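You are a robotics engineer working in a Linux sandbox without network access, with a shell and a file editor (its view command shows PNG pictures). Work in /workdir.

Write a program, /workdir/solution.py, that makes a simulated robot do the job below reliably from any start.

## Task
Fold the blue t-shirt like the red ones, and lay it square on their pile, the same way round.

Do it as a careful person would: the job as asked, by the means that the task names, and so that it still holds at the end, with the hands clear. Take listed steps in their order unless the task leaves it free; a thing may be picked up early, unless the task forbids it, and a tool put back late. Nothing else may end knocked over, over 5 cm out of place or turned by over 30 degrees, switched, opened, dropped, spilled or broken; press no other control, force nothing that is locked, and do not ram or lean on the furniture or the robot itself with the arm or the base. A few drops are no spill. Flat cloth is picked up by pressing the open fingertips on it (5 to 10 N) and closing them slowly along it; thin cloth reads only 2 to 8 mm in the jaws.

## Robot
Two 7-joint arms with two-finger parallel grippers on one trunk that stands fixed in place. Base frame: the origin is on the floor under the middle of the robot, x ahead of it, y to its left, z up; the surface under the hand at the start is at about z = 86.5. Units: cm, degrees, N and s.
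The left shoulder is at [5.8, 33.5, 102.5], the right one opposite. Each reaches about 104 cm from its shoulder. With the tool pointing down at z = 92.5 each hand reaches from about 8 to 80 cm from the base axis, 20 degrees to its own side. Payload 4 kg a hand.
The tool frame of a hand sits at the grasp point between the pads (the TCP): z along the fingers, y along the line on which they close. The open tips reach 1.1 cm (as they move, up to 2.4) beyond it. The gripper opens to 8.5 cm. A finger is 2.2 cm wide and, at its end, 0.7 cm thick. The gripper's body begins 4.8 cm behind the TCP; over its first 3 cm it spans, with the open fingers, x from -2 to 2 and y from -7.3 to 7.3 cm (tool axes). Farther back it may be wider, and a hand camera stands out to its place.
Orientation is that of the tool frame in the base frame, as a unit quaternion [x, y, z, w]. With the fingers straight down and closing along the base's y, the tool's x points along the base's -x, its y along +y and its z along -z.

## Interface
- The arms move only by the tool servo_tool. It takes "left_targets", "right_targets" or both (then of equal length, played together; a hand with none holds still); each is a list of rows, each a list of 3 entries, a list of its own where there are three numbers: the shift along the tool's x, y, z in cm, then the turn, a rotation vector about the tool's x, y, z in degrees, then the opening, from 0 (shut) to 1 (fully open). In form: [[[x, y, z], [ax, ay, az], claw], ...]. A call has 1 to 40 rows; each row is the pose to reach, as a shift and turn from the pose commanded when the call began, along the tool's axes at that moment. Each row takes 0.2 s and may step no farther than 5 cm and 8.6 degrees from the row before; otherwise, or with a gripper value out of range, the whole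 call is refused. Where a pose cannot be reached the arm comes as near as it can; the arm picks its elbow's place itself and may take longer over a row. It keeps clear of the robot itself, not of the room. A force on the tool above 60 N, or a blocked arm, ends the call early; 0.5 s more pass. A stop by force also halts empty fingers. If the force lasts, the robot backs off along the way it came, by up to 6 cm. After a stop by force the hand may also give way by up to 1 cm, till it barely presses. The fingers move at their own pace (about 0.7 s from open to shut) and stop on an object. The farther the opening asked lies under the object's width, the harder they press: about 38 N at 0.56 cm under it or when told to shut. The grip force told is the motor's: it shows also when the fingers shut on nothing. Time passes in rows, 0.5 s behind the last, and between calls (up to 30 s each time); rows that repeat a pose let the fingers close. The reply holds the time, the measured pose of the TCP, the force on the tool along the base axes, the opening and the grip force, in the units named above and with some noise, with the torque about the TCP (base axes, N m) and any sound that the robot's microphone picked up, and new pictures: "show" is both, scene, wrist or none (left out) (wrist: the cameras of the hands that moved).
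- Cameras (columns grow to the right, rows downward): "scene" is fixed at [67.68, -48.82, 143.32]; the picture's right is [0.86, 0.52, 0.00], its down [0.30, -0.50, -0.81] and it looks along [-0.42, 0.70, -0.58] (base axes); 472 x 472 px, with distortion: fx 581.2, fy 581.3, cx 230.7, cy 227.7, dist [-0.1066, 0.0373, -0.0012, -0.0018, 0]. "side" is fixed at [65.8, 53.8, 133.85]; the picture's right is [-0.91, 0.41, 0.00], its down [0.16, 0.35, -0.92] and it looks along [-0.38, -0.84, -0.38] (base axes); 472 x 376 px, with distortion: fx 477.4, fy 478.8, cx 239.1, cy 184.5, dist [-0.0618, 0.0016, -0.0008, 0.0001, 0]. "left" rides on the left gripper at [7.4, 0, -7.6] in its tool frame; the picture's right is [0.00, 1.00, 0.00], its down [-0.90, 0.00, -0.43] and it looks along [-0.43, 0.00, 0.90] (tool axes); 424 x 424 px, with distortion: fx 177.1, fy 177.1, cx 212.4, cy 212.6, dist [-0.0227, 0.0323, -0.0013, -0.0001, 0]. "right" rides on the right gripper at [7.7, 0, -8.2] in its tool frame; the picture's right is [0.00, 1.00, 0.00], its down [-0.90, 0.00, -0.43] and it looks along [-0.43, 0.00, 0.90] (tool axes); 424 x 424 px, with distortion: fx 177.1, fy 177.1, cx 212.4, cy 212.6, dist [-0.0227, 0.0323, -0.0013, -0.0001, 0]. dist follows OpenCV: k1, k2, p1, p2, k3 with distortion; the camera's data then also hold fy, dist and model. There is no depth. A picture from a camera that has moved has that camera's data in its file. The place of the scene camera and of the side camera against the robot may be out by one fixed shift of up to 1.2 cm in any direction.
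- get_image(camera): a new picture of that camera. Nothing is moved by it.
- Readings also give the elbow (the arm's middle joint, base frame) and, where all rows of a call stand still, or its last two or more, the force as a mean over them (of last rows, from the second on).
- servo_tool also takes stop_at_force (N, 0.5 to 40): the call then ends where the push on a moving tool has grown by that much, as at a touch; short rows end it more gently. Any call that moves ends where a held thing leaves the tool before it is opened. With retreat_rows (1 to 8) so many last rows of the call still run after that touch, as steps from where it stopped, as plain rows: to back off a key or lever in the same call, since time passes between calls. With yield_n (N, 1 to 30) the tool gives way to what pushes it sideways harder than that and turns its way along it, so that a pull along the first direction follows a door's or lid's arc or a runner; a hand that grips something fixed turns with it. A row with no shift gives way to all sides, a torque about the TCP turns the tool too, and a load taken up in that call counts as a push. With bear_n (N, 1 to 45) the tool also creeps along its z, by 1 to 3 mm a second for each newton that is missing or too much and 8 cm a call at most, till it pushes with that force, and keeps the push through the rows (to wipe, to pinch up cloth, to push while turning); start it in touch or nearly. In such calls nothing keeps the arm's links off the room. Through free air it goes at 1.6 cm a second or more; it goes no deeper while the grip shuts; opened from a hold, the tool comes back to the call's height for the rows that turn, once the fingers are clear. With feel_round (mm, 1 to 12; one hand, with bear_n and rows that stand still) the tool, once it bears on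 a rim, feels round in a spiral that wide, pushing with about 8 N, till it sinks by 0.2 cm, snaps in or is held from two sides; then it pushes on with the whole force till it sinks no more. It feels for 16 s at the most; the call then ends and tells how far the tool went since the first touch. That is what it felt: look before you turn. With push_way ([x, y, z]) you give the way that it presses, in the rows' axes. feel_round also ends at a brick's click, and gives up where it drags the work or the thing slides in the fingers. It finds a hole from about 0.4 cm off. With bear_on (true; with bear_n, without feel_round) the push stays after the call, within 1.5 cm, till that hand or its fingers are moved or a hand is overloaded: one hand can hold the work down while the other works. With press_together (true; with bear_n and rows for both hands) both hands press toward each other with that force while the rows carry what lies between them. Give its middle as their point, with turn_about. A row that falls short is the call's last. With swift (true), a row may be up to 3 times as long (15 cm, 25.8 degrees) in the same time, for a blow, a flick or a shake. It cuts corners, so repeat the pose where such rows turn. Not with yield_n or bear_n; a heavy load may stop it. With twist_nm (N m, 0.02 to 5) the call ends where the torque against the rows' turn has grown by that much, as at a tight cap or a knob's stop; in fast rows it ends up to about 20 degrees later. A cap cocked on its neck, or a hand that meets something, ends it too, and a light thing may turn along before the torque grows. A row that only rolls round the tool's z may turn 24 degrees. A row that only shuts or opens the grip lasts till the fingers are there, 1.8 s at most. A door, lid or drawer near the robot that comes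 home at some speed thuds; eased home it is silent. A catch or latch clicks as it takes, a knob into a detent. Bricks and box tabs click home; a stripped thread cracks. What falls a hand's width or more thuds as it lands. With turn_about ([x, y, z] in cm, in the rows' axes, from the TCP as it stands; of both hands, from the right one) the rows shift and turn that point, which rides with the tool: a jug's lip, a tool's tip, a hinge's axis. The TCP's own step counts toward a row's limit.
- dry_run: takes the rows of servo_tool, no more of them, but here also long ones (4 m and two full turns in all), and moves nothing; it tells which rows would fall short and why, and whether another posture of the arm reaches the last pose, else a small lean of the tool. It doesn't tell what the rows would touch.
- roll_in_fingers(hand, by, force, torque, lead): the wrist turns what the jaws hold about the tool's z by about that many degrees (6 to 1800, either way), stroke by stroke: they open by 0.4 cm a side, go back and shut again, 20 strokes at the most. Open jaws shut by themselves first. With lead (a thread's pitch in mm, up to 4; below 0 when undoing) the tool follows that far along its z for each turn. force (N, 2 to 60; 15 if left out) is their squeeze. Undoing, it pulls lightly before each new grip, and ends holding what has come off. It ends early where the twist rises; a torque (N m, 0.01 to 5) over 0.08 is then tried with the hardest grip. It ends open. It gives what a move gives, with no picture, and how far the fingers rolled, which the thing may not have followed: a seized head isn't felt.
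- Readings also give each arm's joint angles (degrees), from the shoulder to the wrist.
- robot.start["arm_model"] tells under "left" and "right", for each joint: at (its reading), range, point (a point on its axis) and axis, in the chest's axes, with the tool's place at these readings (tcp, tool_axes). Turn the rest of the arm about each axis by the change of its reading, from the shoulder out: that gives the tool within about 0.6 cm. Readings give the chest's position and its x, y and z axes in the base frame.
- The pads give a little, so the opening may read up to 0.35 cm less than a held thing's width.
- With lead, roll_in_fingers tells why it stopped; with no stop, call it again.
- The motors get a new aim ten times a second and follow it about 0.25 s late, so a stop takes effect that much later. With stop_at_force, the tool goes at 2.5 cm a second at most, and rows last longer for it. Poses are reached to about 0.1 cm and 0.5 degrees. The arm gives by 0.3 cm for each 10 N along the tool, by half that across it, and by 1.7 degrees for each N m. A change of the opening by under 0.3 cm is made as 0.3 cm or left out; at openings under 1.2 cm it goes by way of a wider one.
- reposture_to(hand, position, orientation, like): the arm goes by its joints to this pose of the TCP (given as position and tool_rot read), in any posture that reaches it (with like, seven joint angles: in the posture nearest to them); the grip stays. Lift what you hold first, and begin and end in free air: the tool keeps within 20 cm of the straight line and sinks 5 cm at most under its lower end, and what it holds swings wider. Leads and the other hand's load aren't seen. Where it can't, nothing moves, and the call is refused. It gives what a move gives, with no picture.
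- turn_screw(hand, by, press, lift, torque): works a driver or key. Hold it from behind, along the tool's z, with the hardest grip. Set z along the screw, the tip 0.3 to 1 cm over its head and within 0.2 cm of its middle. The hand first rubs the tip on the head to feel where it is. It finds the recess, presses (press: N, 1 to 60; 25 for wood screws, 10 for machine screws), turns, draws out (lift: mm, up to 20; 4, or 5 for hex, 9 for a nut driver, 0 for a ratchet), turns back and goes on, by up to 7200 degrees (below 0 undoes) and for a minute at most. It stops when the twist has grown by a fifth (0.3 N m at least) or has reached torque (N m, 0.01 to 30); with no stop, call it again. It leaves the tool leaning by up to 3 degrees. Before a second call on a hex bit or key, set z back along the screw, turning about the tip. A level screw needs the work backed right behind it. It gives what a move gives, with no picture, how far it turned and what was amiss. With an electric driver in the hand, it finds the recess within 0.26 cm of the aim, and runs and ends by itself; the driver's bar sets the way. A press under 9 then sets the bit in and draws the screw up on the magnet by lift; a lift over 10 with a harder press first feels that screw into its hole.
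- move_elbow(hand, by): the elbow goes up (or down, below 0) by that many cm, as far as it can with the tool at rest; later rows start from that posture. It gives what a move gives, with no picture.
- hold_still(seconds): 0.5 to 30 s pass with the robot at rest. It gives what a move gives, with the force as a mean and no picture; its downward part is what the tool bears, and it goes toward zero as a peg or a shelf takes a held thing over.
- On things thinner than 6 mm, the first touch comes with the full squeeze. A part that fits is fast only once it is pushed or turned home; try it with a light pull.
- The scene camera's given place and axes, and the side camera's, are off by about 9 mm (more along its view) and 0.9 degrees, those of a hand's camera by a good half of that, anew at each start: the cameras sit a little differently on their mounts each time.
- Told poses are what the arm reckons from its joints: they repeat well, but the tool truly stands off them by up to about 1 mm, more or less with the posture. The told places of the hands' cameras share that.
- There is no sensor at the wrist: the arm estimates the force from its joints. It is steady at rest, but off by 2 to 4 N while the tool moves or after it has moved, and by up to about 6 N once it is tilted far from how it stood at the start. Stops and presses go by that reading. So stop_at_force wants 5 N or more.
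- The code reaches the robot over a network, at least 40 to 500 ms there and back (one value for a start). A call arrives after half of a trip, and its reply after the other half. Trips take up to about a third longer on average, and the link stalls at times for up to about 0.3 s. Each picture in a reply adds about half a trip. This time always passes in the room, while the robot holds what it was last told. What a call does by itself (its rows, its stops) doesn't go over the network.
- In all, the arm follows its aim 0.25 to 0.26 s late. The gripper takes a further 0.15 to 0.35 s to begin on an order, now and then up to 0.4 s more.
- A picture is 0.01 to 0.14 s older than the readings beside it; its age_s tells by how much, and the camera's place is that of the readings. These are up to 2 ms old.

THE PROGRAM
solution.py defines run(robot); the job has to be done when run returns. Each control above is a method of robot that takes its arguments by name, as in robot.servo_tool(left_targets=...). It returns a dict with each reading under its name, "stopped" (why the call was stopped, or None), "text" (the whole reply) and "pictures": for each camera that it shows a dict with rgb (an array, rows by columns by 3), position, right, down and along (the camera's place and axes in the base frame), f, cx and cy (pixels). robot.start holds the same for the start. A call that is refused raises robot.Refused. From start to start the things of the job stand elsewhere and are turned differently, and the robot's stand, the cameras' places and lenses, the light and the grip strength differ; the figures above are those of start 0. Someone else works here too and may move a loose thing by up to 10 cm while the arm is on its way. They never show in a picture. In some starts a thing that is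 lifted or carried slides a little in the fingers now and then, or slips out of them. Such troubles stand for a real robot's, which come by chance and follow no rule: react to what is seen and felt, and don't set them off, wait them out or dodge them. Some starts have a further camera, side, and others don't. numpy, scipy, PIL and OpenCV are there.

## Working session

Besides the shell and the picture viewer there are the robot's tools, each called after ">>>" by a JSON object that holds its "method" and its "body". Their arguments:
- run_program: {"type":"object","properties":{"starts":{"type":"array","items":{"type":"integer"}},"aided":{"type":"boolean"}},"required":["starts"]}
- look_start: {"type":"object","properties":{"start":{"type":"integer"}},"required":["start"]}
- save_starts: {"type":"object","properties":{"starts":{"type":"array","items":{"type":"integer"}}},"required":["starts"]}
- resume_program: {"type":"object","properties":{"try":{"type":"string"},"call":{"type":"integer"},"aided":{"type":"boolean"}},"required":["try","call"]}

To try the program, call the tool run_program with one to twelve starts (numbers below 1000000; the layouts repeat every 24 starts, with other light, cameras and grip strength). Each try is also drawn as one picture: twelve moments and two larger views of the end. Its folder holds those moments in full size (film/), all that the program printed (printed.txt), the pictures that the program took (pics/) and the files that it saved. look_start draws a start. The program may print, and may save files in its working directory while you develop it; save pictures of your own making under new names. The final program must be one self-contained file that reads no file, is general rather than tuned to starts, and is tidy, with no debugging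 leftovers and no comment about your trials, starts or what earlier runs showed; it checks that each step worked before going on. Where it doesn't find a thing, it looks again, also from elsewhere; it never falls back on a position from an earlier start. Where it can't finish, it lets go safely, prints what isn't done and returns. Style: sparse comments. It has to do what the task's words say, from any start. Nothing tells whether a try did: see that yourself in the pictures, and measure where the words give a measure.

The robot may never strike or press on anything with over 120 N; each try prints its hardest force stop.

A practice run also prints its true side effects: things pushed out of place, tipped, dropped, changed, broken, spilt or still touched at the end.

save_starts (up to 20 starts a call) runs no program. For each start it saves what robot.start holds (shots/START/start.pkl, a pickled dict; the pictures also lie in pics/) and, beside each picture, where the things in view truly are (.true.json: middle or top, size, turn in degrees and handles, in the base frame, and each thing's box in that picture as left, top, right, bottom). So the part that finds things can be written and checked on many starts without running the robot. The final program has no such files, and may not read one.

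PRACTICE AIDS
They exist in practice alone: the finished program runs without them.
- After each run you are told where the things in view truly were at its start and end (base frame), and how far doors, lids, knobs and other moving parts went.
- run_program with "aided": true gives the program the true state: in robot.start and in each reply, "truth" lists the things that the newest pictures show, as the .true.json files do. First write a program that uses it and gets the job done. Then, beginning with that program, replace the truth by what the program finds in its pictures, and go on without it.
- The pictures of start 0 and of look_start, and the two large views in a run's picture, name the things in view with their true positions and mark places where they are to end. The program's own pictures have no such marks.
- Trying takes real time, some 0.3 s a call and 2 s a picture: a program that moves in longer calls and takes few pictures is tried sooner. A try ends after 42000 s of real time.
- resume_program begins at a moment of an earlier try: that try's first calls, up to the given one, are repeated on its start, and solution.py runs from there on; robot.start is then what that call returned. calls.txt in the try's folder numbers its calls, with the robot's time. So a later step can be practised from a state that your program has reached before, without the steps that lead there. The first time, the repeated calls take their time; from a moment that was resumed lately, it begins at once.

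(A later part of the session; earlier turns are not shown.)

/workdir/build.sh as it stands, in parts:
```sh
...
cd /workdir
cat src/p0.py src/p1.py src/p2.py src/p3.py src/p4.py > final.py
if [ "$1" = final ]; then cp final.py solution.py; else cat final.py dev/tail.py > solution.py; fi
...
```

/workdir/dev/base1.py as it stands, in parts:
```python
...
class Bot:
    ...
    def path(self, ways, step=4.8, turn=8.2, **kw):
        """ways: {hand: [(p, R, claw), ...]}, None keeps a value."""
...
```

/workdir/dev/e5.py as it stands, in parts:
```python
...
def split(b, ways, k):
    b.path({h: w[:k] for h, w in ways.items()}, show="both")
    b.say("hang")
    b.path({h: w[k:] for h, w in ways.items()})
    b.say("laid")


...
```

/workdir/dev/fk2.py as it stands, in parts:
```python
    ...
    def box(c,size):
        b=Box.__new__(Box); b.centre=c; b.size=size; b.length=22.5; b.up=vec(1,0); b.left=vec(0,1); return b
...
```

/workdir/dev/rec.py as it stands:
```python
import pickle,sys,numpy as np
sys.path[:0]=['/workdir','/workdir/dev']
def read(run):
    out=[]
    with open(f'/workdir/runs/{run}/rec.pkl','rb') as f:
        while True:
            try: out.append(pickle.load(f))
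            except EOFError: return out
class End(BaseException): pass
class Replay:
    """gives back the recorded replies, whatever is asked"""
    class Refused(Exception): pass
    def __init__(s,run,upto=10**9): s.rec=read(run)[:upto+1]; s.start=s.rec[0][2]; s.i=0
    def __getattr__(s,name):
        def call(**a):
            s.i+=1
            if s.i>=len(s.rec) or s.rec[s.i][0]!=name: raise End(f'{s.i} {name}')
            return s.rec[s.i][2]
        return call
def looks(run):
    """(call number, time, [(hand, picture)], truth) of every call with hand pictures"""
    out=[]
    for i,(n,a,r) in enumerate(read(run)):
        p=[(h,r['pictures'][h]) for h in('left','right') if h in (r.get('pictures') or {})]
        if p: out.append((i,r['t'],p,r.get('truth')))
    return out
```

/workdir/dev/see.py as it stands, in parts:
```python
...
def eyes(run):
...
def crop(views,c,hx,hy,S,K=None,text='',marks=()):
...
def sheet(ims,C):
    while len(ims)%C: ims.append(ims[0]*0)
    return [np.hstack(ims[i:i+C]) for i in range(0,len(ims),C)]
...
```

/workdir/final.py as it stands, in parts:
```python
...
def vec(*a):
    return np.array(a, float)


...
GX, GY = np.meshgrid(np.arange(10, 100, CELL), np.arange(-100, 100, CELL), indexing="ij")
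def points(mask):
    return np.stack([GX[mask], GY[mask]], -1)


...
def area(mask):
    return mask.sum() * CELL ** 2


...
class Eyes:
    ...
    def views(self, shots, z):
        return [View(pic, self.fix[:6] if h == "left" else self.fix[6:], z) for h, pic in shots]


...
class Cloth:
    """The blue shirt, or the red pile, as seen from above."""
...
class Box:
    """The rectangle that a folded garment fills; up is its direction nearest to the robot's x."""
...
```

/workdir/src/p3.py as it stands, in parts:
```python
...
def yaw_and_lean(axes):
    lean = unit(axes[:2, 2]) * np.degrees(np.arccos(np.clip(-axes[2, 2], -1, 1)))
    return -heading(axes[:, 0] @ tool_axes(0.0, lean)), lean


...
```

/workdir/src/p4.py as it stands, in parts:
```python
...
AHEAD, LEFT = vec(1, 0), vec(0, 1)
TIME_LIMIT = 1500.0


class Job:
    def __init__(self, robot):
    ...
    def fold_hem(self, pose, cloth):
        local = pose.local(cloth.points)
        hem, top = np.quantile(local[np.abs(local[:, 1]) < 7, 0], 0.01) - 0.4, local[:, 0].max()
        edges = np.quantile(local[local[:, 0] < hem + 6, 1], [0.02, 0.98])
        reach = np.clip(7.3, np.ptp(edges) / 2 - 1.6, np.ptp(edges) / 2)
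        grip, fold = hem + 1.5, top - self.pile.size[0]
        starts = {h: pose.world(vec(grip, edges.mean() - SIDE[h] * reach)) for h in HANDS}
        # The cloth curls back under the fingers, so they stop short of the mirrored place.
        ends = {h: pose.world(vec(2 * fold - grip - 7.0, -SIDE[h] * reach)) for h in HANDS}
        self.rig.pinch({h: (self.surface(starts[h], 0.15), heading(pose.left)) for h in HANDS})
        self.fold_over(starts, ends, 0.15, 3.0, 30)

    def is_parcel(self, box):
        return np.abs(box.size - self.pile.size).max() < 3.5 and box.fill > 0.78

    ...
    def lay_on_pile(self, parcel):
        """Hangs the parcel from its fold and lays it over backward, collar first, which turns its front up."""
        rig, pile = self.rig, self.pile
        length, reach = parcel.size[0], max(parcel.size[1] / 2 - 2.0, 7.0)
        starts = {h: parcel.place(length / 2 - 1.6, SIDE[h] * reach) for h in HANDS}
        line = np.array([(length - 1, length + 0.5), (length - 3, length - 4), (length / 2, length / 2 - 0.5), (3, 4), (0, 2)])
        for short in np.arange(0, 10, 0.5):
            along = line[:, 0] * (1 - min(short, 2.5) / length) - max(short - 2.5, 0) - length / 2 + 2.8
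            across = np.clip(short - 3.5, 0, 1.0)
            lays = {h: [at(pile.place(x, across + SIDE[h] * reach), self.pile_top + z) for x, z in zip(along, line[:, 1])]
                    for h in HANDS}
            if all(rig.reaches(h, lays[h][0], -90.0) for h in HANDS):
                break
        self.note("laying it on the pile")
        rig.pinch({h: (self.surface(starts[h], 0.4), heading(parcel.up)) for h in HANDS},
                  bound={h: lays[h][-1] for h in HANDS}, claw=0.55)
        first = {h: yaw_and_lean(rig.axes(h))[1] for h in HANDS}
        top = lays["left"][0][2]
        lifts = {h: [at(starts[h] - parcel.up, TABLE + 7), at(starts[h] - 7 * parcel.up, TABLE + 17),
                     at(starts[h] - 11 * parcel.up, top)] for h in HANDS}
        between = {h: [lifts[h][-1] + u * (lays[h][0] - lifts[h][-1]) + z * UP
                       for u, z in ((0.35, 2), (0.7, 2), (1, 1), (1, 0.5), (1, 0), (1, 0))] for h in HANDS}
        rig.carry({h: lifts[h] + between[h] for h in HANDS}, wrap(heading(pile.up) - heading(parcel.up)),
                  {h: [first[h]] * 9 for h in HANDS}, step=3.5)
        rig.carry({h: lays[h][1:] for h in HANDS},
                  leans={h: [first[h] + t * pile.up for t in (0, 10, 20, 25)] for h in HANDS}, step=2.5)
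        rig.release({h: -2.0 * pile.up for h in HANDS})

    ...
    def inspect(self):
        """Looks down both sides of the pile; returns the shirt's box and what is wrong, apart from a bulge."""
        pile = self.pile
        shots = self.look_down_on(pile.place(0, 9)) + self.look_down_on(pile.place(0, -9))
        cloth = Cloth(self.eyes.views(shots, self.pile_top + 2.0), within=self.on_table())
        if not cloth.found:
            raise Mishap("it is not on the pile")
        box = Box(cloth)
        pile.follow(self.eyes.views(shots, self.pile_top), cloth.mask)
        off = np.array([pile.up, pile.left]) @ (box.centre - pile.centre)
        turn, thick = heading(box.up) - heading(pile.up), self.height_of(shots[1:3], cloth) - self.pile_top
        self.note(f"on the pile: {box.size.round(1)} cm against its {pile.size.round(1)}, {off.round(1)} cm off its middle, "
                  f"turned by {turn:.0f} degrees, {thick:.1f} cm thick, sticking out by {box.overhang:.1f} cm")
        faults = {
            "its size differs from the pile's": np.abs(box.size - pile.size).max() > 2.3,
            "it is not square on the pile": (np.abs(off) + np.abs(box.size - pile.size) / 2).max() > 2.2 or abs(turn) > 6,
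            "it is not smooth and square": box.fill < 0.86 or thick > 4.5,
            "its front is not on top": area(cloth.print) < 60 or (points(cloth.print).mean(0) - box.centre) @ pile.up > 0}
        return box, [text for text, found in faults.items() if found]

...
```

View /workdir/runs/020_start107/film.png

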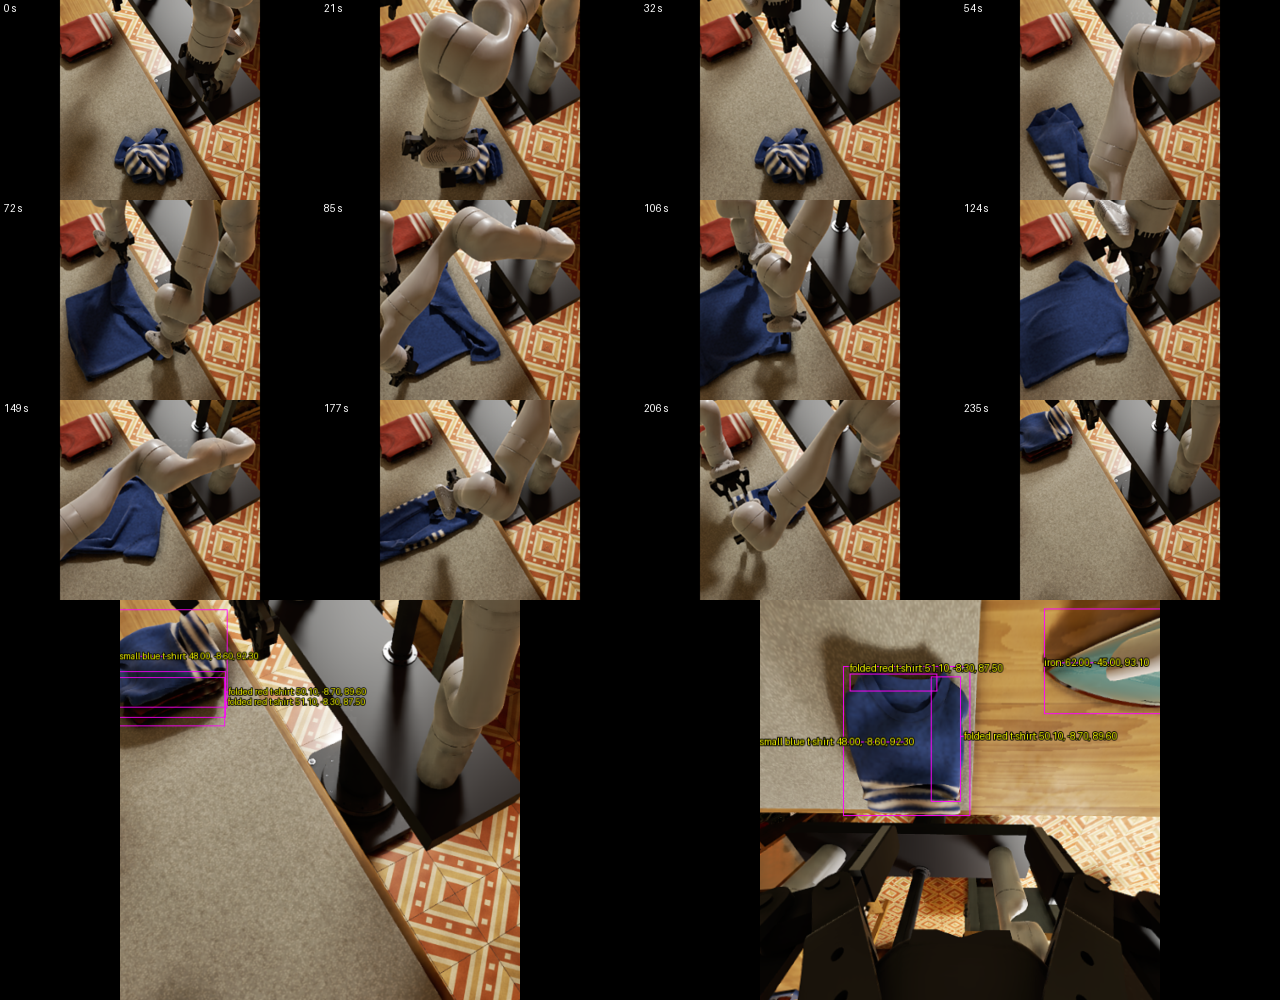

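```bash
cd /workdir; for d in $(ls runs | awk -F_ '!s[$1]++' | tail -12); do echo "== $d"; grep -n -A32 "def lay_on_pile" runs/$d/solution.py | grep -E "line =|along =|release|leans=|starts =|claw=" | cut -c1-190; done; ls tmp/*.py | tail -30
```

```text
== 009_start2
== 010_start10
== 011_start10
== 012_start0
== 013_start25
949-        starts = {h: parcel.place(length / 2 - 1.2, SIDE[h] * reach) for h in HANDS}
950-        line = ((length - 1, length + 2.5), (length - 4, length - 1.5), (length / 2, length / 2), (3, 4.0), (0, 2.0))
957-                  bound={h: lays[h][-1] for h in HANDS}, claw=0.55)
966-                  leans={h: [first[h] + t * pile.up for t in (0, 10, 20, 25)] for h in HANDS}, step=2.5)
967-        rig.release({h: -2.0 * pile.up for h in HANDS})
== 014_start25
956-        starts = {h: parcel.place(length / 2 - 1.2, SIDE[h] * reach) for h in HANDS}
957-        line = ((length - 1, length + 2.5), (length - 4, length - 1.5), (length / 2, length / 2), (3, 4.0), (0, 2.0))
964-                  bound={h: lays[h][-1] for h in HANDS}, claw=0.55)
973-                  leans={h: [first[h] + t * pile.up for t in (0, 10, 20, 25)] for h in HANDS}, step=2.5)
974-        rig.release({h: -2.0 * pile.up for h in HANDS})
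== 015_start25
955-        starts = {h: parcel.place(length / 2 - 1.6, SIDE[h] * reach) for h in HANDS}
956-        line = np.array([(length - 1, length + 0.5), (length - 3, length - 4), (length / 2, length / 2 - 0.5), (3, 4), (0, 2)])
958-            along = line[:, 0] * (1 - min(short, 2.5) / length) - max(short - 2.5, 0) - length / 2 + 3.3
965-                  bound={h: lays[h][-1] for h in HANDS}, claw=0.55)
974-                  leans={h: [first[h] + t * pile.up for t in (0, 10, 20, 25)] for h in HANDS}, step=2.5)
975-        rig.release({h: -2.0 * pile.up for h in HANDS})
== 016_start72
975-        starts = {h: parcel.place(length / 2 - 1.6, SIDE[h] * reach) for h in HANDS}
976-        line = np.array([(length - 1, length + 0.5), (length - 3, length - 4), (length / 2, length / 2 - 0.5), (3, 4), (0, 2)])
978-            along = line[:, 0] * (1 - min(short, 2.5) / length) - max(short - 2.5, 0) - length / 2 + 2.8
986-                  bound={h: lays[h][-1] for h in HANDS}, claw=0.55)
995-                  leans={h: [first[h] + t * pile.up for t in (0, 10, 20, 25)] for h in HANDS}, step=2.5)
996-        rig.release({h: -2.0 * pile.up for h in HANDS})
== 017_start72
985-        starts = {h: parcel.place(length / 2 - 1.6, SIDE[h] * reach) for h in HANDS}
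986-        line = np.array([(length - 1, length + 0.5), (length - 3, length - 4), (length / 2, length / 2 - 0.5), (3, 4), (0, 2)])
988-            along = line[:, 0] * (1 - min(short, 2.5) / length) - max(short - 2.5, 0) - length / 2 + 2.8
996-                  bound={h: lays[h][-1] for h in HANDS}, claw=0.55)
1005-                  leans={h: [first[h] + t * pile.up for t in (0, 10, 20, 25)] for h in HANDS}, step=2.5)
1006-        rig.release({h: -2.0 * pile.up for h in HANDS})
== 018_start12
1006-        starts = {h: parcel.place(length / 2 - 1.6, SIDE[h] * reach) for h in HANDS}
1007-        line = np.array([(length - 1, length + 0.5), (length - 3, length - 4), (length / 2, length / 2 - 0.5), (3, 4), (0, 2)])
1009-            along = line[:, 0] * (1 - min(short, 2.5) / length) - max(short - 2.5, 0) - length / 2 + 2.8
1018-                  bound={h: lays[h][-1] for h in HANDS}, claw=0.55)
1027-                  leans={h: [first[h] + t * pile.up for t in (0, 10, 20, 25)] for h in HANDS}, step=2.5)
1028-        rig.release({h: -2.0 * pile.up for h in HANDS})
== 019_start34
1016-        starts = {h: parcel.place(length / 2 - 1.6, SIDE[h] * reach) for h in HANDS}
1017-        line = np.array([(length - 1, length + 0.5), (length - 3, length - 4), (length / 2, length / 2 - 0.5), (3, 4), (0, 2)])
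1019-            along = line[:, 0] * (1 - min(short, 2.5) / length) - max(short - 2.5, 0) - length / 2 + 2.8
1027-                  bound={h: lays[h][-1] for h in HANDS}, claw=0.55)
1036-                  leans={h: [first[h] + t * pile.up for t in (0, 10, 20, 25)] for h in HANDS}, step=2.5)
1037-        rig.release({h: -2.0 * pile.up for h in HANDS})
== 020_start102
1015-        starts = {h: parcel.place(length / 2 - 1.6, SIDE[h] * reach) for h in HANDS}
1016-        line = np.array([(length - 1, length + 0.5), (length - 3, length - 4), (length / 2, length / 2 - 0.5), (3, 4), (0, 2)])
1018-            along = line[:, 0] * (1 - min(short, 2.5) / length) - max(short - 2.5, 0) - length / 2 + 2.8
1026-                  bound={h: lays[h][-1] for h in HANDS}, claw=0.55)
1036-                  leans={h: [first[h] + t * pile.up for t in (0, 10, 20, 25)] for h in HANDS}, step=2.5)
1037-        rig.release({h: -2.0 * pile.up for h in HANDS})
tmp/b1.py
tmp/cal.py
tmp/e1.py
tmp/e10.py
tmp/e11.py
tmp/e12.py
tmp/e13.py
tmp/e14.py
tmp/e2.py
tmp/e3.py
tmp/e4.py
tmp/e5.py
tmp/e6.py
tmp/e7.py
tmp/e8.py
tmp/e9.py
tmp/ikfit.py
tmp/mont.py
tmp/o.py
tmp/o12.py
tmp/o8.py
tmp/o9.py
tmp/sh.py
tmp/t.py
tmp/t1.py
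tmp/t2.py
tmp/t3.py
tmp/t4.py
tmp/t5.py
tmp/z.py
```

```bash
cd /workdir; python3 - <<'E'
import sys;sys.path[:0]=['/workdir','/workdir/dev']
import rec,numpy as np,final as S
from scipy.spatial.transform import Rotation as R
for n in (102,105,107,109,111,112,119,96):
    L=rec.read(f'020_start{n}')
    ts=[float(l.split()[0]) for l in open(f'runs/020_start{n}/printed.txt') if 'laying it on the pile' in l]
    for t in ts:
        i=min(range(len(L)),key=lambda i:abs(L[i][2]['t']-t))
        js=[j for j in range(i,min(i+12,len(L))) if L[j][2]['left_opening']<1.6]
        out=[]
        for j in (js[0],js[-1]):
            r=L[j][2]
            for h in S.HANDS:
                a=R.from_quat(r[h+'_tool_rot']).as_matrix();y,l=S.yaw_and_lean(a)
                out.append(f"{h[0]} tip{(np.array(r[h+'_position'])+2.45*a[:,2]).round(1)} yaw{y:.0f} lean{l.round(0)} o{r[h+'_opening']}")
        print(n,t,js,'\n   ',*out[:2],'\n   ',*out[2:])
E
```

```text
102 271.9 [97, 98, 99, 100] 
    l tip[47.5 -4.  87.8] yaw-92 lean[ -1. -33.] o0.83 r tip[ 47.  -19.2  87.3] yaw-90 lean[0. 0.] o0.73 
    l tip[ 32.3 -50.4  92.4] yaw-89 lean[ 16. -38.] o0.81 r tip[ 32.  -65.7  92. ] yaw-89 lean[23.  0.] o0.73
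105 199.8 [68, 69, 70, 71] 
    l tip[58.9 -5.8 87.8] yaw-91 lean[ -1. -40.] o0.75 r tip[ 58.9 -19.6  87.3] yaw-90 lean[-0.  0.] o0.99 
    l tip[ 42.  -51.4  92.2] yaw-90 lean[ 24. -40.] o0.67 r tip[ 42.2 -65.2  92.2] yaw-89 lean[25.  1.] o0.93
105 518.7 [167, 168, 169, 170] 
    l tip[58.4 -3.9 88. ] yaw-90 lean[  0. -40.] o0.81 r tip[ 58.3 -17.8  87.2] yaw-88 lean[0. 0.] o0.81 
    l tip[ 42.  -51.4  92.4] yaw-88 lean[ 26. -40.] o0.81 r tip[ 42.  -65.3  92. ] yaw-86 lean[26.  1.] o0.75
107 200.6 [58, 59, 60] 
    l tip[55.  36.9 87.6] yaw-86 lean[  1. -20.] o0.92 r tip[55.2 23.2 87.6] yaw89 lean[ 1. 20.] o0.84 
    l tip[42.1 -1.8 92.2] yaw-86 lean[ 26. -20.] o0.92 r tip[ 42.5 -15.8  92.3] yaw89 lean[13. 20.] o0.84
109 235.2 [85, 86, 87, 88] 
    l tip[47.8 -4.2 87.8] yaw-87 lean[  2. -35.] o0.79 r tip[ 47.9 -18.1  87.3] yaw-89 lean[0. 0.] o0.68 
    l tip[ 31.9 -52.1  92.4] yaw-86 lean[ 13. -35.] o0.79 r tip[ 31.7 -66.1  92.1] yaw-89 lean[20.  0.] o0.65
109 526.9 [179, 180, 181, 182] 
    l tip[47.7 -3.7 87.7] yaw-91 lean[ -1. -35.] o0.79 r tip[ 47.  -17.7  87.2] yaw-94 lean[0. 0.] o0.76 
    l tip[ 31.4 -52.   92.3] yaw-88 lean[ 13. -35.] o0.76 r tip[ 31.3 -66.   92.1] yaw-90 lean[20.  0.] o0.72
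111 243.0 [68, 69, 70] 
    l tip[47.2  6.6 87.5] yaw-83 lean[  2. -20.] o0.68 r tip[48.8 -7.2 87.3] yaw-84 lean[0. 0.] o0.8 
    l tip[ 31.4 -31.6  92. ] yaw-89 lean[ 18. -22.] o0.65 r tip[ 31.5 -45.6  91.9] yaw-90 lean[11. 13.] o0.8
112 246.1 [73, 74, 75] 
    l tip[51.6 41.6 87.6] yaw-85 lean[  2. -20.] o0.8 r tip[52.2 27.4 87.5] yaw93 lean[-1. 18.] o0.88 
    l tip[35.4  3.3 92.2] yaw-87 lean[ 13. -20.] o0.77 r tip[ 35.5 -11.1  92.1] yaw90 lean[ 5. 18.] o0.88
119 242.8 [70, 71, 72] 
    l tip[63.6  6.4 87.7] yaw-90 lean[  0. -20.] o0.84 r tip[63.2 -7.8 87.2] yaw-91 lean[0. 0.] o0.81 
    l tip[ 45.7 -36.6  92.3] yaw-88 lean[ 25. -20.] o0.81 r tip[ 45.9 -50.8  92.1] yaw-89 lean[25.  0.] o0.76
119 630.8 [176, 177, 178] 
    l tip[64.   7.3 87.6] yaw-84 lean[  2. -20.] o0.97 r tip[64.9 -6.5 87.4] yaw-85 lean[0. 0.] o0.84 
    l tip[ 45.4 -36.8  92.3] yaw-87 lean[ 28. -22.] o0.92 r tip[ 45.2 -50.7  92.3] yaw-89 lean[25.  0.] o0.81
96 195.4 [67, 68, 69, 70, 71] 
    l tip[58.2 -4.2 88. ] yaw-91 lean[ -1. -45.] o0.8 r tip[ 57.8 -18.6  87.2] yaw-89 lean[0. 0.] o0.88 
    l tip[ 51.3 -51.9  92.5] yaw-87 lean[ 26. -46.] o0.72 r tip[ 51.6 -66.3  91.9] yaw-85 lean[25.  1.] o0.85
```

```bash
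cd /workdir; cat dev/see.py; cat > tmp/e15.py <<'E'
import sys,re;sys.path[:0]=['/workdir/dev']
from see import *
ims=[]
for run in sys.argv[2:]:
    E=eyes(run);L=rec.looks(run)
    for l in open(f'runs/{run}/printed.txt'):
        if 'laying it on the pile' not in l: continue
        t=float(l.split()[0]);k=max(k for k in range(len(L)) if L[k][1]<t and len(L[k][2])==2)
        V=E.views(L[k][2],88.5);cl=Cloth(V,within=(GX>15)&(GX<92));b=Box(cl)
        V0=E.views(L[k-1][2],87.5);c0=Cloth(V0,within=(GX>15)&(GX<92))
        print(run,t,b.size.round(1),'strip',np.ptp(c0.points[:,0]), 'collar before/after',c0.points[:,0].min(),cl.points[:,0].min())
        ims.append(crop(V,b.centre,16,13,3,None,f'{run[9:]} t{t:.0f} L{b.size[0]:.1f}'))
cv2.imwrite(sys.argv[1],np.vstack(sheet(ims,min(6,len(ims)))))
E
python3 tmp/e15.py tmp/p20.png 020_start{102,105,107,109,111,112,119,96}
```

```text
"""python3 dev/see.py out.png run[:first[:last]] ...  top views of every look; env C columns, S scale, H half size"""
import os,sys;sys.path[:0]=['/workdir','/workdir/dev']
from solution import *
import rec
def rgb_of(views):
    return np.dstack([merged([type('V',(),dict(seen=v.seen,slant=v.slant,c=v.rgb[...,k])) for v in views],'c') for k in (2,1,0)])
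def eyes(run):
    f=f'/workdir/runs/{run}/fix.npy';E=Eyes()
    st=[l for l in open(f'/workdir/runs/{run}/solution.py') if l.startswith('STATE = ')]
    if st: E.fix=np.array(eval(st[0][8:])['fix'])
    elif os.path.exists(f): E.fix=np.load(f)
    else:
        for l in rec.looks(run)[:4]: E.learn(dict(l[2]))
        np.save(f,E.fix)
    return E
def blue(truth):
    b=[t for t in truth or [] if 'blue' in t['name']]
    return np.array(b[0]['own_corners']+[b[0]['neck']]) if b else None
def crop(views,c,hx,hy,S,K=None,text='',marks=()):
    im=(255*(np.clip(rgb_of(views),0,255)/255)**0.75).astype(np.uint8)
    im=np.pad(im,((200,200),(200,200),(0,0)));i,j=((c-[10,-100])/CELL).round().astype(int)+200;a,b=int(hx/CELL),int(hy/CELL)
    im=cv2.resize(im[i-a:i+a,j-b:j+b][::-1,::-1].copy(),None,fx=S,fy=S,interpolation=cv2.INTER_CUBIC)
    px=lambda p:(int((c[1]+hy-p[1])/CELL*S),int((c[0]+hx-p[0])/CELL*S))
    if K is not None:
        for k,col in zip(K,((0,0,255),(0,255,255),(0,255,0),(255,0,255),(255,255,255))): cv2.circle(im,px(k),2,col,-1)
    for p in marks: cv2.drawMarker(im,px(p),(0,128,255),cv2.MARKER_CROSS,7)
    cv2.putText(im,text,(2,11),0,0.4,(0,0,0),1)
    return im
def sheet(ims,C):
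    while len(ims)%C: ims.append(ims[0]*0)
    return [np.hstack(ims[i:i+C]) for i in range(0,len(ims),C)]
if __name__=='__main__':
    C=int(os.environ.get('C',7));S=float(os.environ.get('S',1));H=float(os.environ.get('H',28));rows=[]
    for arg in sys.argv[2:]:
        run,*r=arg.split(':');t0=float(r[0]) if r else 40;t1=float(r[1]) if len(r)>1 else 1e9
        E=eyes(run);R=rec.read(run);ims=[]
        for i,t,p,truth in rec.looks(run):
            if not t0<=t<=t1 or (len(p)==1 and not os.environ.get('ONE')): continue
            c=np.mean([q['position'][:2] for _,q in p],0)+[9 if len(p)==2 else 0,0];K=blue(truth)
            marks=[]
            for n,a,rr in R[i+1:]:
                if rr.get('pictures'): break
                for h in HANDS:
                    tg=a.get(h+'_targets')
                    if tg and len(tg)==12 and tg[0][2]>0 and tg[-1][2]==0: marks.append(np.array(rr[h+'_position'])+TIP*Rotation.from_quat(rr[h+'_tool_rot']).as_matrix()[:,2])
            if K is not None and H<28: c=(K[:,:2].max(0)+K[:,:2].min(0))/2
            ims.append(crop(E.views(p,float(os.environ.get('Z',87.2))),c,H,H*1.1,S,K,f'{run[9:]} #{i} t{t:.0f}',marks))
        rows+=sheet(ims,C) if not os.environ.get('FLOW') else ims
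    cv2.imwrite(sys.argv[1],np.vstack(sheet(rows,C) if os.environ.get('FLOW') else rows))
020_start102 271.9 [21.6 19.9] strip 22.5 collar before/after 26.5 27.25
020_start105 199.8 [22.5 19.2] strip 23.5 collar before/after 37.5 37.75
020_start105 518.7 [23.9 17.3] strip 23.0 collar before/after 37.0 37.0
020_start107 200.6 [21.1 17.1] strip 21.75 collar before/after 35.25 35.5
020_start109 235.2 [21.7 18.6] strip 21.75 collar before/after 28.0 28.0
020_start109 526.9 [22.2 18.8] strip 22.25 collar before/after 26.75 26.75
020_start111 243.0 [21.5 18.9] strip 23.25 collar before/after 27.5 28.25
020_start112 246.1 [21.8 17.7] strip 22.5 collar before/after 31.0 31.75
020_start119 242.8 [20.9 18. ] strip 23.25 collar before/after 41.75 41.5
020_start119 630.8 [20.8 17.8] strip 24.25 collar before/after 42.25 42.0
020_start96 195.4 [21.7 20.4] strip 22.5 collar before/after 37.5 37.75
```

View /workdir/tmp/p20.png

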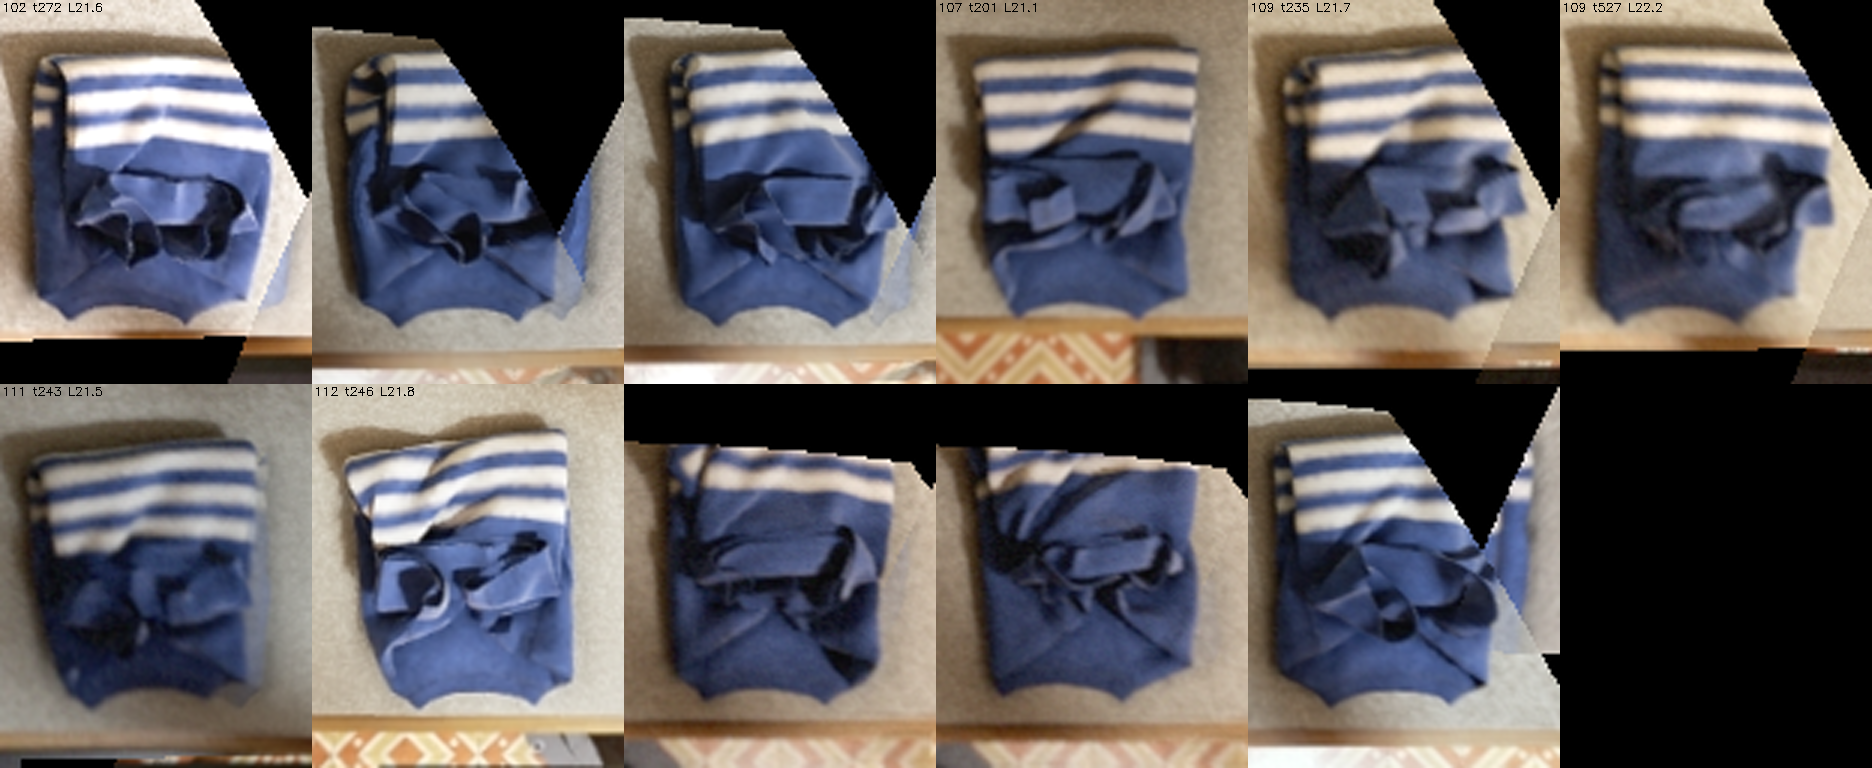

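```bash
cd /workdir; cp -r src tmp/src_020; python3 - <<'E'
p='src/p4.py';s=open(p).read()
def rep(a,b):
    global s
    assert s.count(a)==1,a
    s=s.replace(a,b)
rep('''TIME_LIMIT = 1500.0
''','''TIME_LIMIT = 1500.0
# The round fold of a parcel flattens on the pile, which makes it longer.
GROWTH = vec(2.0, 0)
''')
rep("grip, fold = hem + 1.5, top - self.pile.size[0]","grip, fold = hem + 1.5, top - (self.pile.size - GROWTH)[0]")
rep("2 * fold - grip - 7.0","2 * fold - grip - 7.7")
rep("np.abs(box.size - self.pile.size).max() < 3.5 and","np.abs(box.size + GROWTH - self.pile.size).max() < 3.2 and")
rep('''        """Hangs the parcel from its fold and lays it over backward, collar first, which turns its front up."""''',
'''        """Hangs the parcel from its fold, lays it over backward, which turns its front up, and draws it taut."""''')
rep("line = np.array([(length - 1, length + 0.5), (length - 3, length - 4), (length / 2, length / 2 - 0.5), (3, 4), (0, 2)])",
    "line = length * vec(1, 1, 0.5, 0, 0)[:, None] + [(0.7, 0.5), (-1.3, -4), (1, -0.5), (3, 4), (0, 2)]")
rep("- length / 2 + 2.8","- length / 2 + 1.8")
rep('''"its front is not on top": area(cloth.print) < 60 or (points(cloth.print).mean(0) - box.centre) @ pile.up > 0}''',
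    '''"its front is not on top": area(cloth.stripes) < 20 or (points(cloth.stripes).mean(0) - box.centre) @ pile.up > 0}''')
open(p,'w').write(s)
E
./build.sh; cat dev/fk2.py | head -120; FROM=hem python3 dev/fk2.py 0 9 2 6 15 22 10 1 2>&1 | tail -60
```

```text
"""kinematic walk through every motion of the job with made-up cloth places"""
import sys,os; sys.path[:0]=['/workdir','/workdir/dev']
import numpy as np, kin, solution as S
from solution import *
import io,contextlib,re
LAY={0:(35,23,60.5),9:(35,23,50.6),2:(40,28,54.9),22:(40,68,54.5),10:(30,78,47),11:(35,73,50),23:(40,38,54),6:(25,23,40.2),1:(25,73,39.5),15:(25,43,39.4)}
for n in sys.argv[1:]:
    f=kin.Fake(int(n) if os.path.exists(f'/workdir/shots/{n}') else 0)
    T=f.start['truth']; blue=[t for t in T if 'blue' in t['name']][0]
    J=Job(f); R=J.rig
    lay=LAY[int(n)]
    J.near,J.left_edge,px=lay; J.far=J.near+45.8; R.wall=J.far+6.5; R.flank=J.left_edge+18
    J.middle=vec(J.near+22.9,np.clip(0,J.left_edge-43,J.left_edge-33)); mx,my=J.middle
    def box(c,size):
        b=Box.__new__(Box); b.centre=c; b.size=size; b.length=22.5; b.up=vec(1,0); b.left=vec(0,1); return b
    J.pile=box(vec(px,J.left_edge-82),vec(22.7,18.1)); J.pile_top=90.1
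    pose=Pose(vec(J.near+43,my),vec(-1,0))
    class C: points=np.array([pose.world(vec(a,b)) for a in np.arange(0,43.3,.5) for b in np.arange(-7.6,7.7,.5)])
    look=('look',lambda:J.look_over(J.middle));pile=('pile',lambda:J.look_down_on(J.pile.centre));y0=max(my-28,J.left_edge-61)
    pc=J.pile.centre
    steps=[('home',lambda:[R.reposture(h,*R.home(h)[:2]) for h in HANDS]),('wide',lambda:J.look_over(vec(60,2),24,40)),
     ('cal',lambda:[J.look_over(J.middle+15*AHEAD,22,a,b) for a,b in((27,70),(21,-60))]),pile,look,
     ('drag',lambda:J.drag_out(vec(*blue['own_corners'][3][:2]),vec(0,1))),look,
     ('ends',lambda:J.stretch_out([(vec(mx,y0+51),LEFT),(vec(mx+3,y0+9),LEFT)],45,31,-1)),look,
     ('SS',lambda:J.stretch_out([(vec(J.near+40,my+22),LEFT),(vec(J.near+14,my-11),toward(30))],41.5,32,-1)),look,
     ('HH',lambda:J.stretch_out([(vec(J.near+36,my+14.5),toward(45)),(vec(J.near+36,my-14.5),toward(135))],27.5,40,1)),look,
     ('SH',lambda:J.stretch_out([(vec(J.near+5,my+12.7),toward(158)),(vec(J.near+5,my-12.7),toward(-158))],26,36,-1)),look,
     ('hems',lambda:[J.fold_in(pose,vec(1.8,15.2*s),vec(1.8,0.7*s)) for s in(-1,1)]),look,
     ('sleeves',lambda:[J.fold_in(pose,vec(31,17*s),vec(32.2,1.8*s)) for s in(-1,1)]),look,
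     ('hem',lambda:J.fold_hem(pose,C)),look,pile,
     ('stack',lambda:J.lay_on_pile(box(vec(J.near+12.5,my),vec(22.7,18.4)))),pile,
     ('tuck',lambda:[J.tuck(o,pc+e*o+4*AHEAD,2) for o,e in((LEFT,11),(-LEFT,11))]),pile,
     ('insp',lambda:[J.look_down_on(J.pile.place(0,s)) for s in(9,-9)]),look,('lookp',lambda:J.look_over(vec(mx,pc[1]))),
     ('undo',lambda:J.drag_out(pc+vec(-9,-7),toward(45))),look]
    fo=J.fold_over
    def spy(*a):
        bo=R.back_off
        R.back_off=lambda hs:(sys.stderr.write(' '.join(f"<{h[0]}{yaw_and_lean(R.axes(h))[1].round().astype(int).tolist()}>" for h in hs)),sys.stderr.flush(),bo(hs))
        fo(*a);R.back_off=bo
    J.fold_over=spy
    print('==',n,lay)
    if os.environ.get('FROM'): steps=steps[:1]+[look]+steps[[a for a,_ in steps].index(os.environ['FROM']):]
    for name,fn in steps:
        o=io.StringIO();f.ey=0;f.qm=0
        with contextlib.redirect_stdout(o):
            try: fn()
            except Mishap as e: print('MISHAP',e)
        t=o.getvalue(); errs=[float(x) for x in re.findall(r'err ([\d.]+)',t)] or [0]; gap=[int(x) for x in re.findall(r'gap (\d+)',t)] or [99]
        if os.environ.get('V')==name: print(t)
        m=J.left_edge+18.4-f.ey;q=np.array(f.qm*np.ones(7))
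        bad=(f" err{max(errs):.1f}" if max(errs)>0.3 else "")+(f" gap{min(gap)}" if min(gap)<15 else "")+(f" shelf{m:.0f}" if m<5 else "")+''.join(f" q{i+1}={q[i]:.0f}" for i,l in ((0,100),(2,60),(5,114),(6,160)) if q[i]>l)+(' '+t[t.index('MISHAP'):].strip() if 'MISHAP' in t else '')+''.join(' '+x for x in re.findall(r'short [\d.]+',t))+' R'*t.count('reposture')+' E'*t.count('move_elbow')
        print(f"{name}{'['+bad.strip()+']' if bad else ''}",end=' ',flush=True)
    print(' t',f.s['t'])
== 0 (35, 23, 60.5)
home[R R] look <l[42, 0]> <r[20, 0]>hem look pile stack[q3=74 R] pile[q1=100 q3=86] tuck[err2.2 q3=102 R] pile[q3=107 q6=115] insp[q3=98 q6=115] look[q3=121] lookp[q1=105 q3=123] undo[R] look  t 123.9
== 9 (35, 23, 50.6)
home[R R] look <l[42, 0]> <r[20, 0]>hem look pile stack[R] pile[q3=70] tuck[R] pile insp look lookp undo look  t 119.2
== 2 (40, 28, 54.9)
home[R R] look <l[52, 0]> <r[33, 0]>hem[q1=104] look[q1=103] pile stack[R R] pile tuck[R] pile insp look lookp undo look  t 121.2
== 6 (25, 23, 40.2)
home[R R] look <l[22, 0]> <r[5, 0]>hem look pile[q1=106 q3=116] stack[R] pile tuck[R] pile insp look lookp undo[R] look  t 123.9
== 15 (25, 43, 39.4)
home[R R] look <l[20, 0]> <r[20, 0]>hem look pile stack[R] pile tuck[R] pile insp look lookp undo[q3=66 R R] look[q3=67]  t 124.4
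== 22 (40, 68, 54.5)
home[R R] look <l[20, 0]> <r[58, 8]>hem[q1=104] look pile stack[R] pile tuck[R R] pile insp look lookp undo look  t 116.8
== 10 (30, 78, 47)
home[R R] look <l[10, -10]> <r[33, 23]>hem[R] look pile stack[R] pile tuck[R] pile insp look lookp undo[R] look  t 120.0
== 1 (25, 73, 39.5)
home[R R] look <l[-2, -3]> <r[23, 13]>hem[R] look pile stack[R] pile[q3=66] tuck[R] pile insp look lookp undo[R] look  t 120.0
```

>>> {"method": "run_program", "body": {"starts": [120,121,122,130]}}

```text
start 120: the program ran to its end; ended at 304 s after 88 calls; force stops 0; side effects: none; picture: runs/021_start120/film.png
truly, at the start (base frame, cm): small blue t-shirt middle [54.0, -6.5, 90.0], its own corners (two of the hem, then the upper outer ends) [[58.6, -6.8, 86.8], [54.7, -5.4, 86.6], [50.9, 1.5, 86.6], [54.0, -16.9, 86.6]], the middle of its top edge [48.5, -6.9, 87.1], 21% lying open
truly, at the end (base frame, cm): small blue t-shirt middle [57.9, -58.5, 92.4], its own corners (two of the hem, then the upper outer ends) [[63.7, -52.2, 92.2], [64.8, -63.4, 92.7], [60.0, -63.1, 92.8], [60.3, -58.2, 92.0]], the middle of its top edge [69.5, -58.5, 90.8], 27% lying open; folded red t-shirt middle [60.5, -58.7, 89.6], turned -86.0 degrees; folded red t-shirt middle [61.7, -58.1, 87.5], turned -89.0 degrees; iron heat dial middle [62.0, -96.5, 93.4], turned to 0.0 degrees (shut 0.0, open 270.0); iron middle [62.0, -95.0, 93.1], turned -90.0 degrees; iron cord middle [79.2, -100.0, 89.1]
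truly, parts that move: top left linen drawer slides from 0 (shut) to 328 (open) mm: 0 at the start, 0 to 0 on the way, 0 at the end; iron heat dial turns from 0 (shut) to 270 (open) degrees: 0 at the start, 0 to 0 on the way, 0 at the end
          area 296, hem error 405, top error 692, face down, collar at -0 degrees
  42.6 s  hanging it from a corner
          area 606, hem error 254, top error 533, face down, collar at 135 degrees
  66.3 s  laying it out by its ends
          area 1131, hem error 34, top error 283, face down, collar at 179 degrees
  87.6 s  laying it out by its hem
          area 1375, hem error 36, top error 48, face down, collar at -175 degrees
 117.5 s  laying it out by its shoulders
          area 1397, hem error 20, top error 32, face down, collar at -180 degrees
 149.3 s  folding the sides in
 182.0 s  folding the sides in
 218.9 s  folding the hem up
          parcel [20.9 18.4] at 2, overhang 0.5 fill 0.95
 254.2 s  laying it on the pile
 303.6 s  on the pile: [22.4 18.3] cm against its [22.6 18.4], [-1.   0.5] cm off its middle, turned by -0 degrees, 3.6 cm thick, sticking out by 0.7 cm
Done: the blue t-shirt lies folded on the pile.

start 121: the program ran to its end; ended at 244 s after 65 calls; force stops 0; side effects: none; picture: runs/021_start121/film.png
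truly, at the start (base frame, cm): small blue t-shirt middle [47.8, 44.1, 90.0], its own corners (two of the hem, then the upper outer ends) [[52.4, 44.2, 86.8], [48.4, 45.3, 86.6], [43.9, 51.7, 86.6], [48.8, 33.7, 86.6]], the middle of its top edge [42.4, 43.2, 87.1], 21% lying open; folded red t-shirt middle [39.5, -9.0, 89.6], turned -89.0 degrees; folded red t-shirt middle [40.5, -8.6, 87.5], turned -91.0 degrees
truly, at the end (base frame, cm): small blue t-shirt middle [37.5, -9.1, 92.3], its own corners (two of the hem, then the upper outer ends) [[45.5, -7.3, 91.1], [45.7, -12.2, 91.7], [40.2, -11.8, 91.9], [40.6, -4.9, 92.7]], the middle of its top edge [48.7, -9.8, 90.8], 25% lying open; folded red t-shirt middle [39.5, -9.0, 89.6], turned -89.0 degrees; folded red t-shirt middle [40.5, -8.6, 87.5], turned -91.0 degrees; iron heat dial middle [52.0, -46.5, 93.4], turned to 0.0 degrees (shut 0.0, open 270.0); iron middle [52.0, -45.0, 93.1], turned -90.0 degrees
truly, parts that move: iron heat dial turns from 0 (shut) to 270 (open) degrees: 0 at the start, 0 to 0 on the way, 0 at the end; top left linen drawer slides from 0 (shut) to 328 (open) mm: 0 at the start, 0 to 0 on the way, 0 at the end; upper left linen drawer slides from 0 (shut) to 328 (open) mm: 0 at the start, 0 to 0 on the way, 0 at the end; top right linen drawer slides from 0 (shut) to 328 (open) mm: 0 at the start, 0 to 0 on the way, 0 at the end
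          area 303, hem error 402, top error 717, face up, collar at 56 degrees
  35.8 s  hanging it from a corner
          area 553, hem error 274, top error 556, face down, collar at 134 degrees
  60.6 s  laying it out by its ends
          area 1073, hem error 39, top error 342, face down, collar at 178 degrees
  80.9 s  laying it out by its hem
          area 1308, hem error 28, top error 95, face down, collar at -177 degrees
 104.4 s  laying it out by its shoulders
          area 1388, hem error 23, top error 39, face down, collar at -178 degrees
 127.4 s  folding the sides in
 155.2 s  folding the sides in
 181.3 s  folding the hem up
          parcel [20. 18.] at -1, overhang 0.4 fill 0.94
 205.0 s  laying it on the pile
 243.7 s  on the pile: [21.8 17.7] cm against its [22.6 18.2], [-0.5 -1. ] cm off its middle, turned by -3 degrees, 3.5 cm thick, sticking out by 0.6 cm
Done: the blue t-shirt lies folded on the pile.

start 122: the program ran to its end; ended at 298 s after 85 calls; force stops 0; side effects: none; picture: runs/021_start122/film.png
truly, at the start (base frame, cm): small blue t-shirt middle [59.3, 6.6, 90.0], its own corners (two of the hem, then the upper outer ends) [[63.9, 7.3, 86.8], [59.8, 7.8, 86.6], [54.4, 13.6, 86.6], [61.8, -3.6, 86.6]], the middle of its top edge [54.1, 4.9, 87.1], 21% lying open
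truly, at the end (base frame, cm): small blue t-shirt middle [52.1, -53.3, 92.2], its own corners (two of the hem, then the upper outer ends) [[59.6, -52.7, 92.4], [59.0, -59.5, 91.8], [52.8, -58.4, 93.2], [55.0, -51.9, 91.6]], the middle of its top edge [64.0, -54.6, 90.8], 28% lying open; folded red t-shirt middle [54.5, -54.0, 89.6], turned -89.0 degrees; folded red t-shirt middle [55.5, -53.6, 87.5], turned -91.0 degrees; iron heat dial middle [67.0, -91.5, 93.4], turned to 0.0 degrees (shut 0.0, open 270.0); iron middle [67.0, -90.0, 93.1], turned -90.0 degrees
truly, parts that move: iron heat dial turns from 0 (shut) to 270 (open) degrees: 0 at the start, 0 to 0 on the way, 0 at the end
          area 289, hem error 415, top error 715, face up, collar at 69 degrees
  39.1 s  hanging it from a corner
          area 552, hem error 257, top error 622, face down, collar at 31 degrees
  61.4 s  laying it out by its ends
          area 1135, hem error 31, top error 290, face down, collar at 179 degrees
  82.0 s  laying it out by its hem
          area 1393, hem error 23, top error 53, face down, collar at 180 degrees
 110.9 s  folding the sides in
 151.6 s  folding the sides in
 196.7 s  folding the hem up
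          parcel [21.3 18.1] at -2, overhang 1.2 fill 0.93
 223.5 s  laying it on the pile
 263.6 s  on the pile: [23.3 18.1] cm against its [22.5 18.2], [-0.1  1.3] cm off its middle, turned by 2 degrees, 3.0 cm thick, sticking out by 1.8 cm
 281.1 s  on the pile: [23.1 18.1] cm against its [22.5 18.2], [-0.2  1.4] cm off its middle, turned by 1 degrees, 2.9 cm thick, sticking out by 1.3 cm
 298.1 s  on the pile: [23.1 18. ] cm against its [22.5 18.2], [-0.2  1.4] cm off its middle, turned by 0 degrees, 3.0 cm thick, sticking out by 1.1 cm
Done: the blue t-shirt lies folded on the pile.

start 130: the program ran to its end; ended at 241 s after 67 calls; force stops 0; side effects: none; picture: runs/021_start130/film.png
truly, at the start (base frame, cm): small blue t-shirt middle [48.5, 58.7, 90.0], its own corners (two of the hem, then the upper outer ends) [[53.1, 58.4, 86.8], [49.2, 59.8, 86.6], [45.3, 66.6, 86.6], [48.6, 48.3, 86.6]], the middle of its top edge [43.0, 58.3, 87.1], 20% lying open; folded red t-shirt middle [47.0, -4.0, 89.6], turned -89.0 degrees; folded red t-shirt middle [48.0, -3.6, 87.5], turned -92.0 degrees
truly, at the end (base frame, cm): small blue t-shirt middle [45.7, -3.2, 92.4], its own corners (two of the hem, then the upper outer ends) [[53.4, 1.1, 91.7], [52.3, -10.6, 91.7], [47.1, -6.6, 93.1], [45.8, -1.7, 91.9]], the middle of its top edge [56.8, -2.0, 90.8], 25% lying open; folded red t-shirt middle [47.0, -4.0, 89.6], turned -89.0 degrees; folded red t-shirt middle [48.0, -3.6, 87.5], turned -92.0 degrees; iron heat dial middle [57.0, -41.5, 93.4], turned to 0.0 degrees (shut 0.0, open 270.0); iron middle [57.0, -40.0, 93.1], turned -90.0 degrees
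truly, parts that move: iron heat dial turns from 0 (shut) to 270 (open) degrees: 0 at the start, 0 to 0 on the way, 0 at the end; top left linen drawer slides from 0 (shut) to 328 (open) mm: 0 at the start, 0 to 0 on the way, 0 at the end; upper left linen drawer slides from 0 (shut) to 328 (open) mm: 0 at the start, 0 to 0 on the way, 0 at the end; top right linen drawer slides from 0 (shut) to 328 (open) mm: 0 at the start, 0 to 0 on the way, 0 at the end
          area 299, hem error 405, top error 712, face up, collar at 44 degrees
  38.8 s  hanging it from a corner
          area 527, hem error 295, top error 548, face down, collar at 127 degrees
  63.3 s  laying it out by its ends
          area 1072, hem error 51, top error 330, face down, collar at 176 degrees
  86.2 s  laying it out by its hem
          area 1339, hem error 45, top error 72, face down, collar at -174 degrees
 109.3 s  laying it out by its shoulders
          area 1387, hem error 26, top error 38, face down, collar at -179 degrees
 132.2 s  folding the sides in
 158.7 s  folding the sides in
 184.1 s  folding the hem up
          parcel [19.7 17.7] at 1, overhang 0.3 fill 0.92
 207.1 s  laying it on the pile
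 240.4 s  on the pile: [20.9 17.7] cm against its [22.3 18. ], [-0.1  0.6] cm off its middle, turned by 3 degrees, 3.2 cm thick, sticking out by 0.9 cm
Done: the blue t-shirt lies folded on the pile.
```

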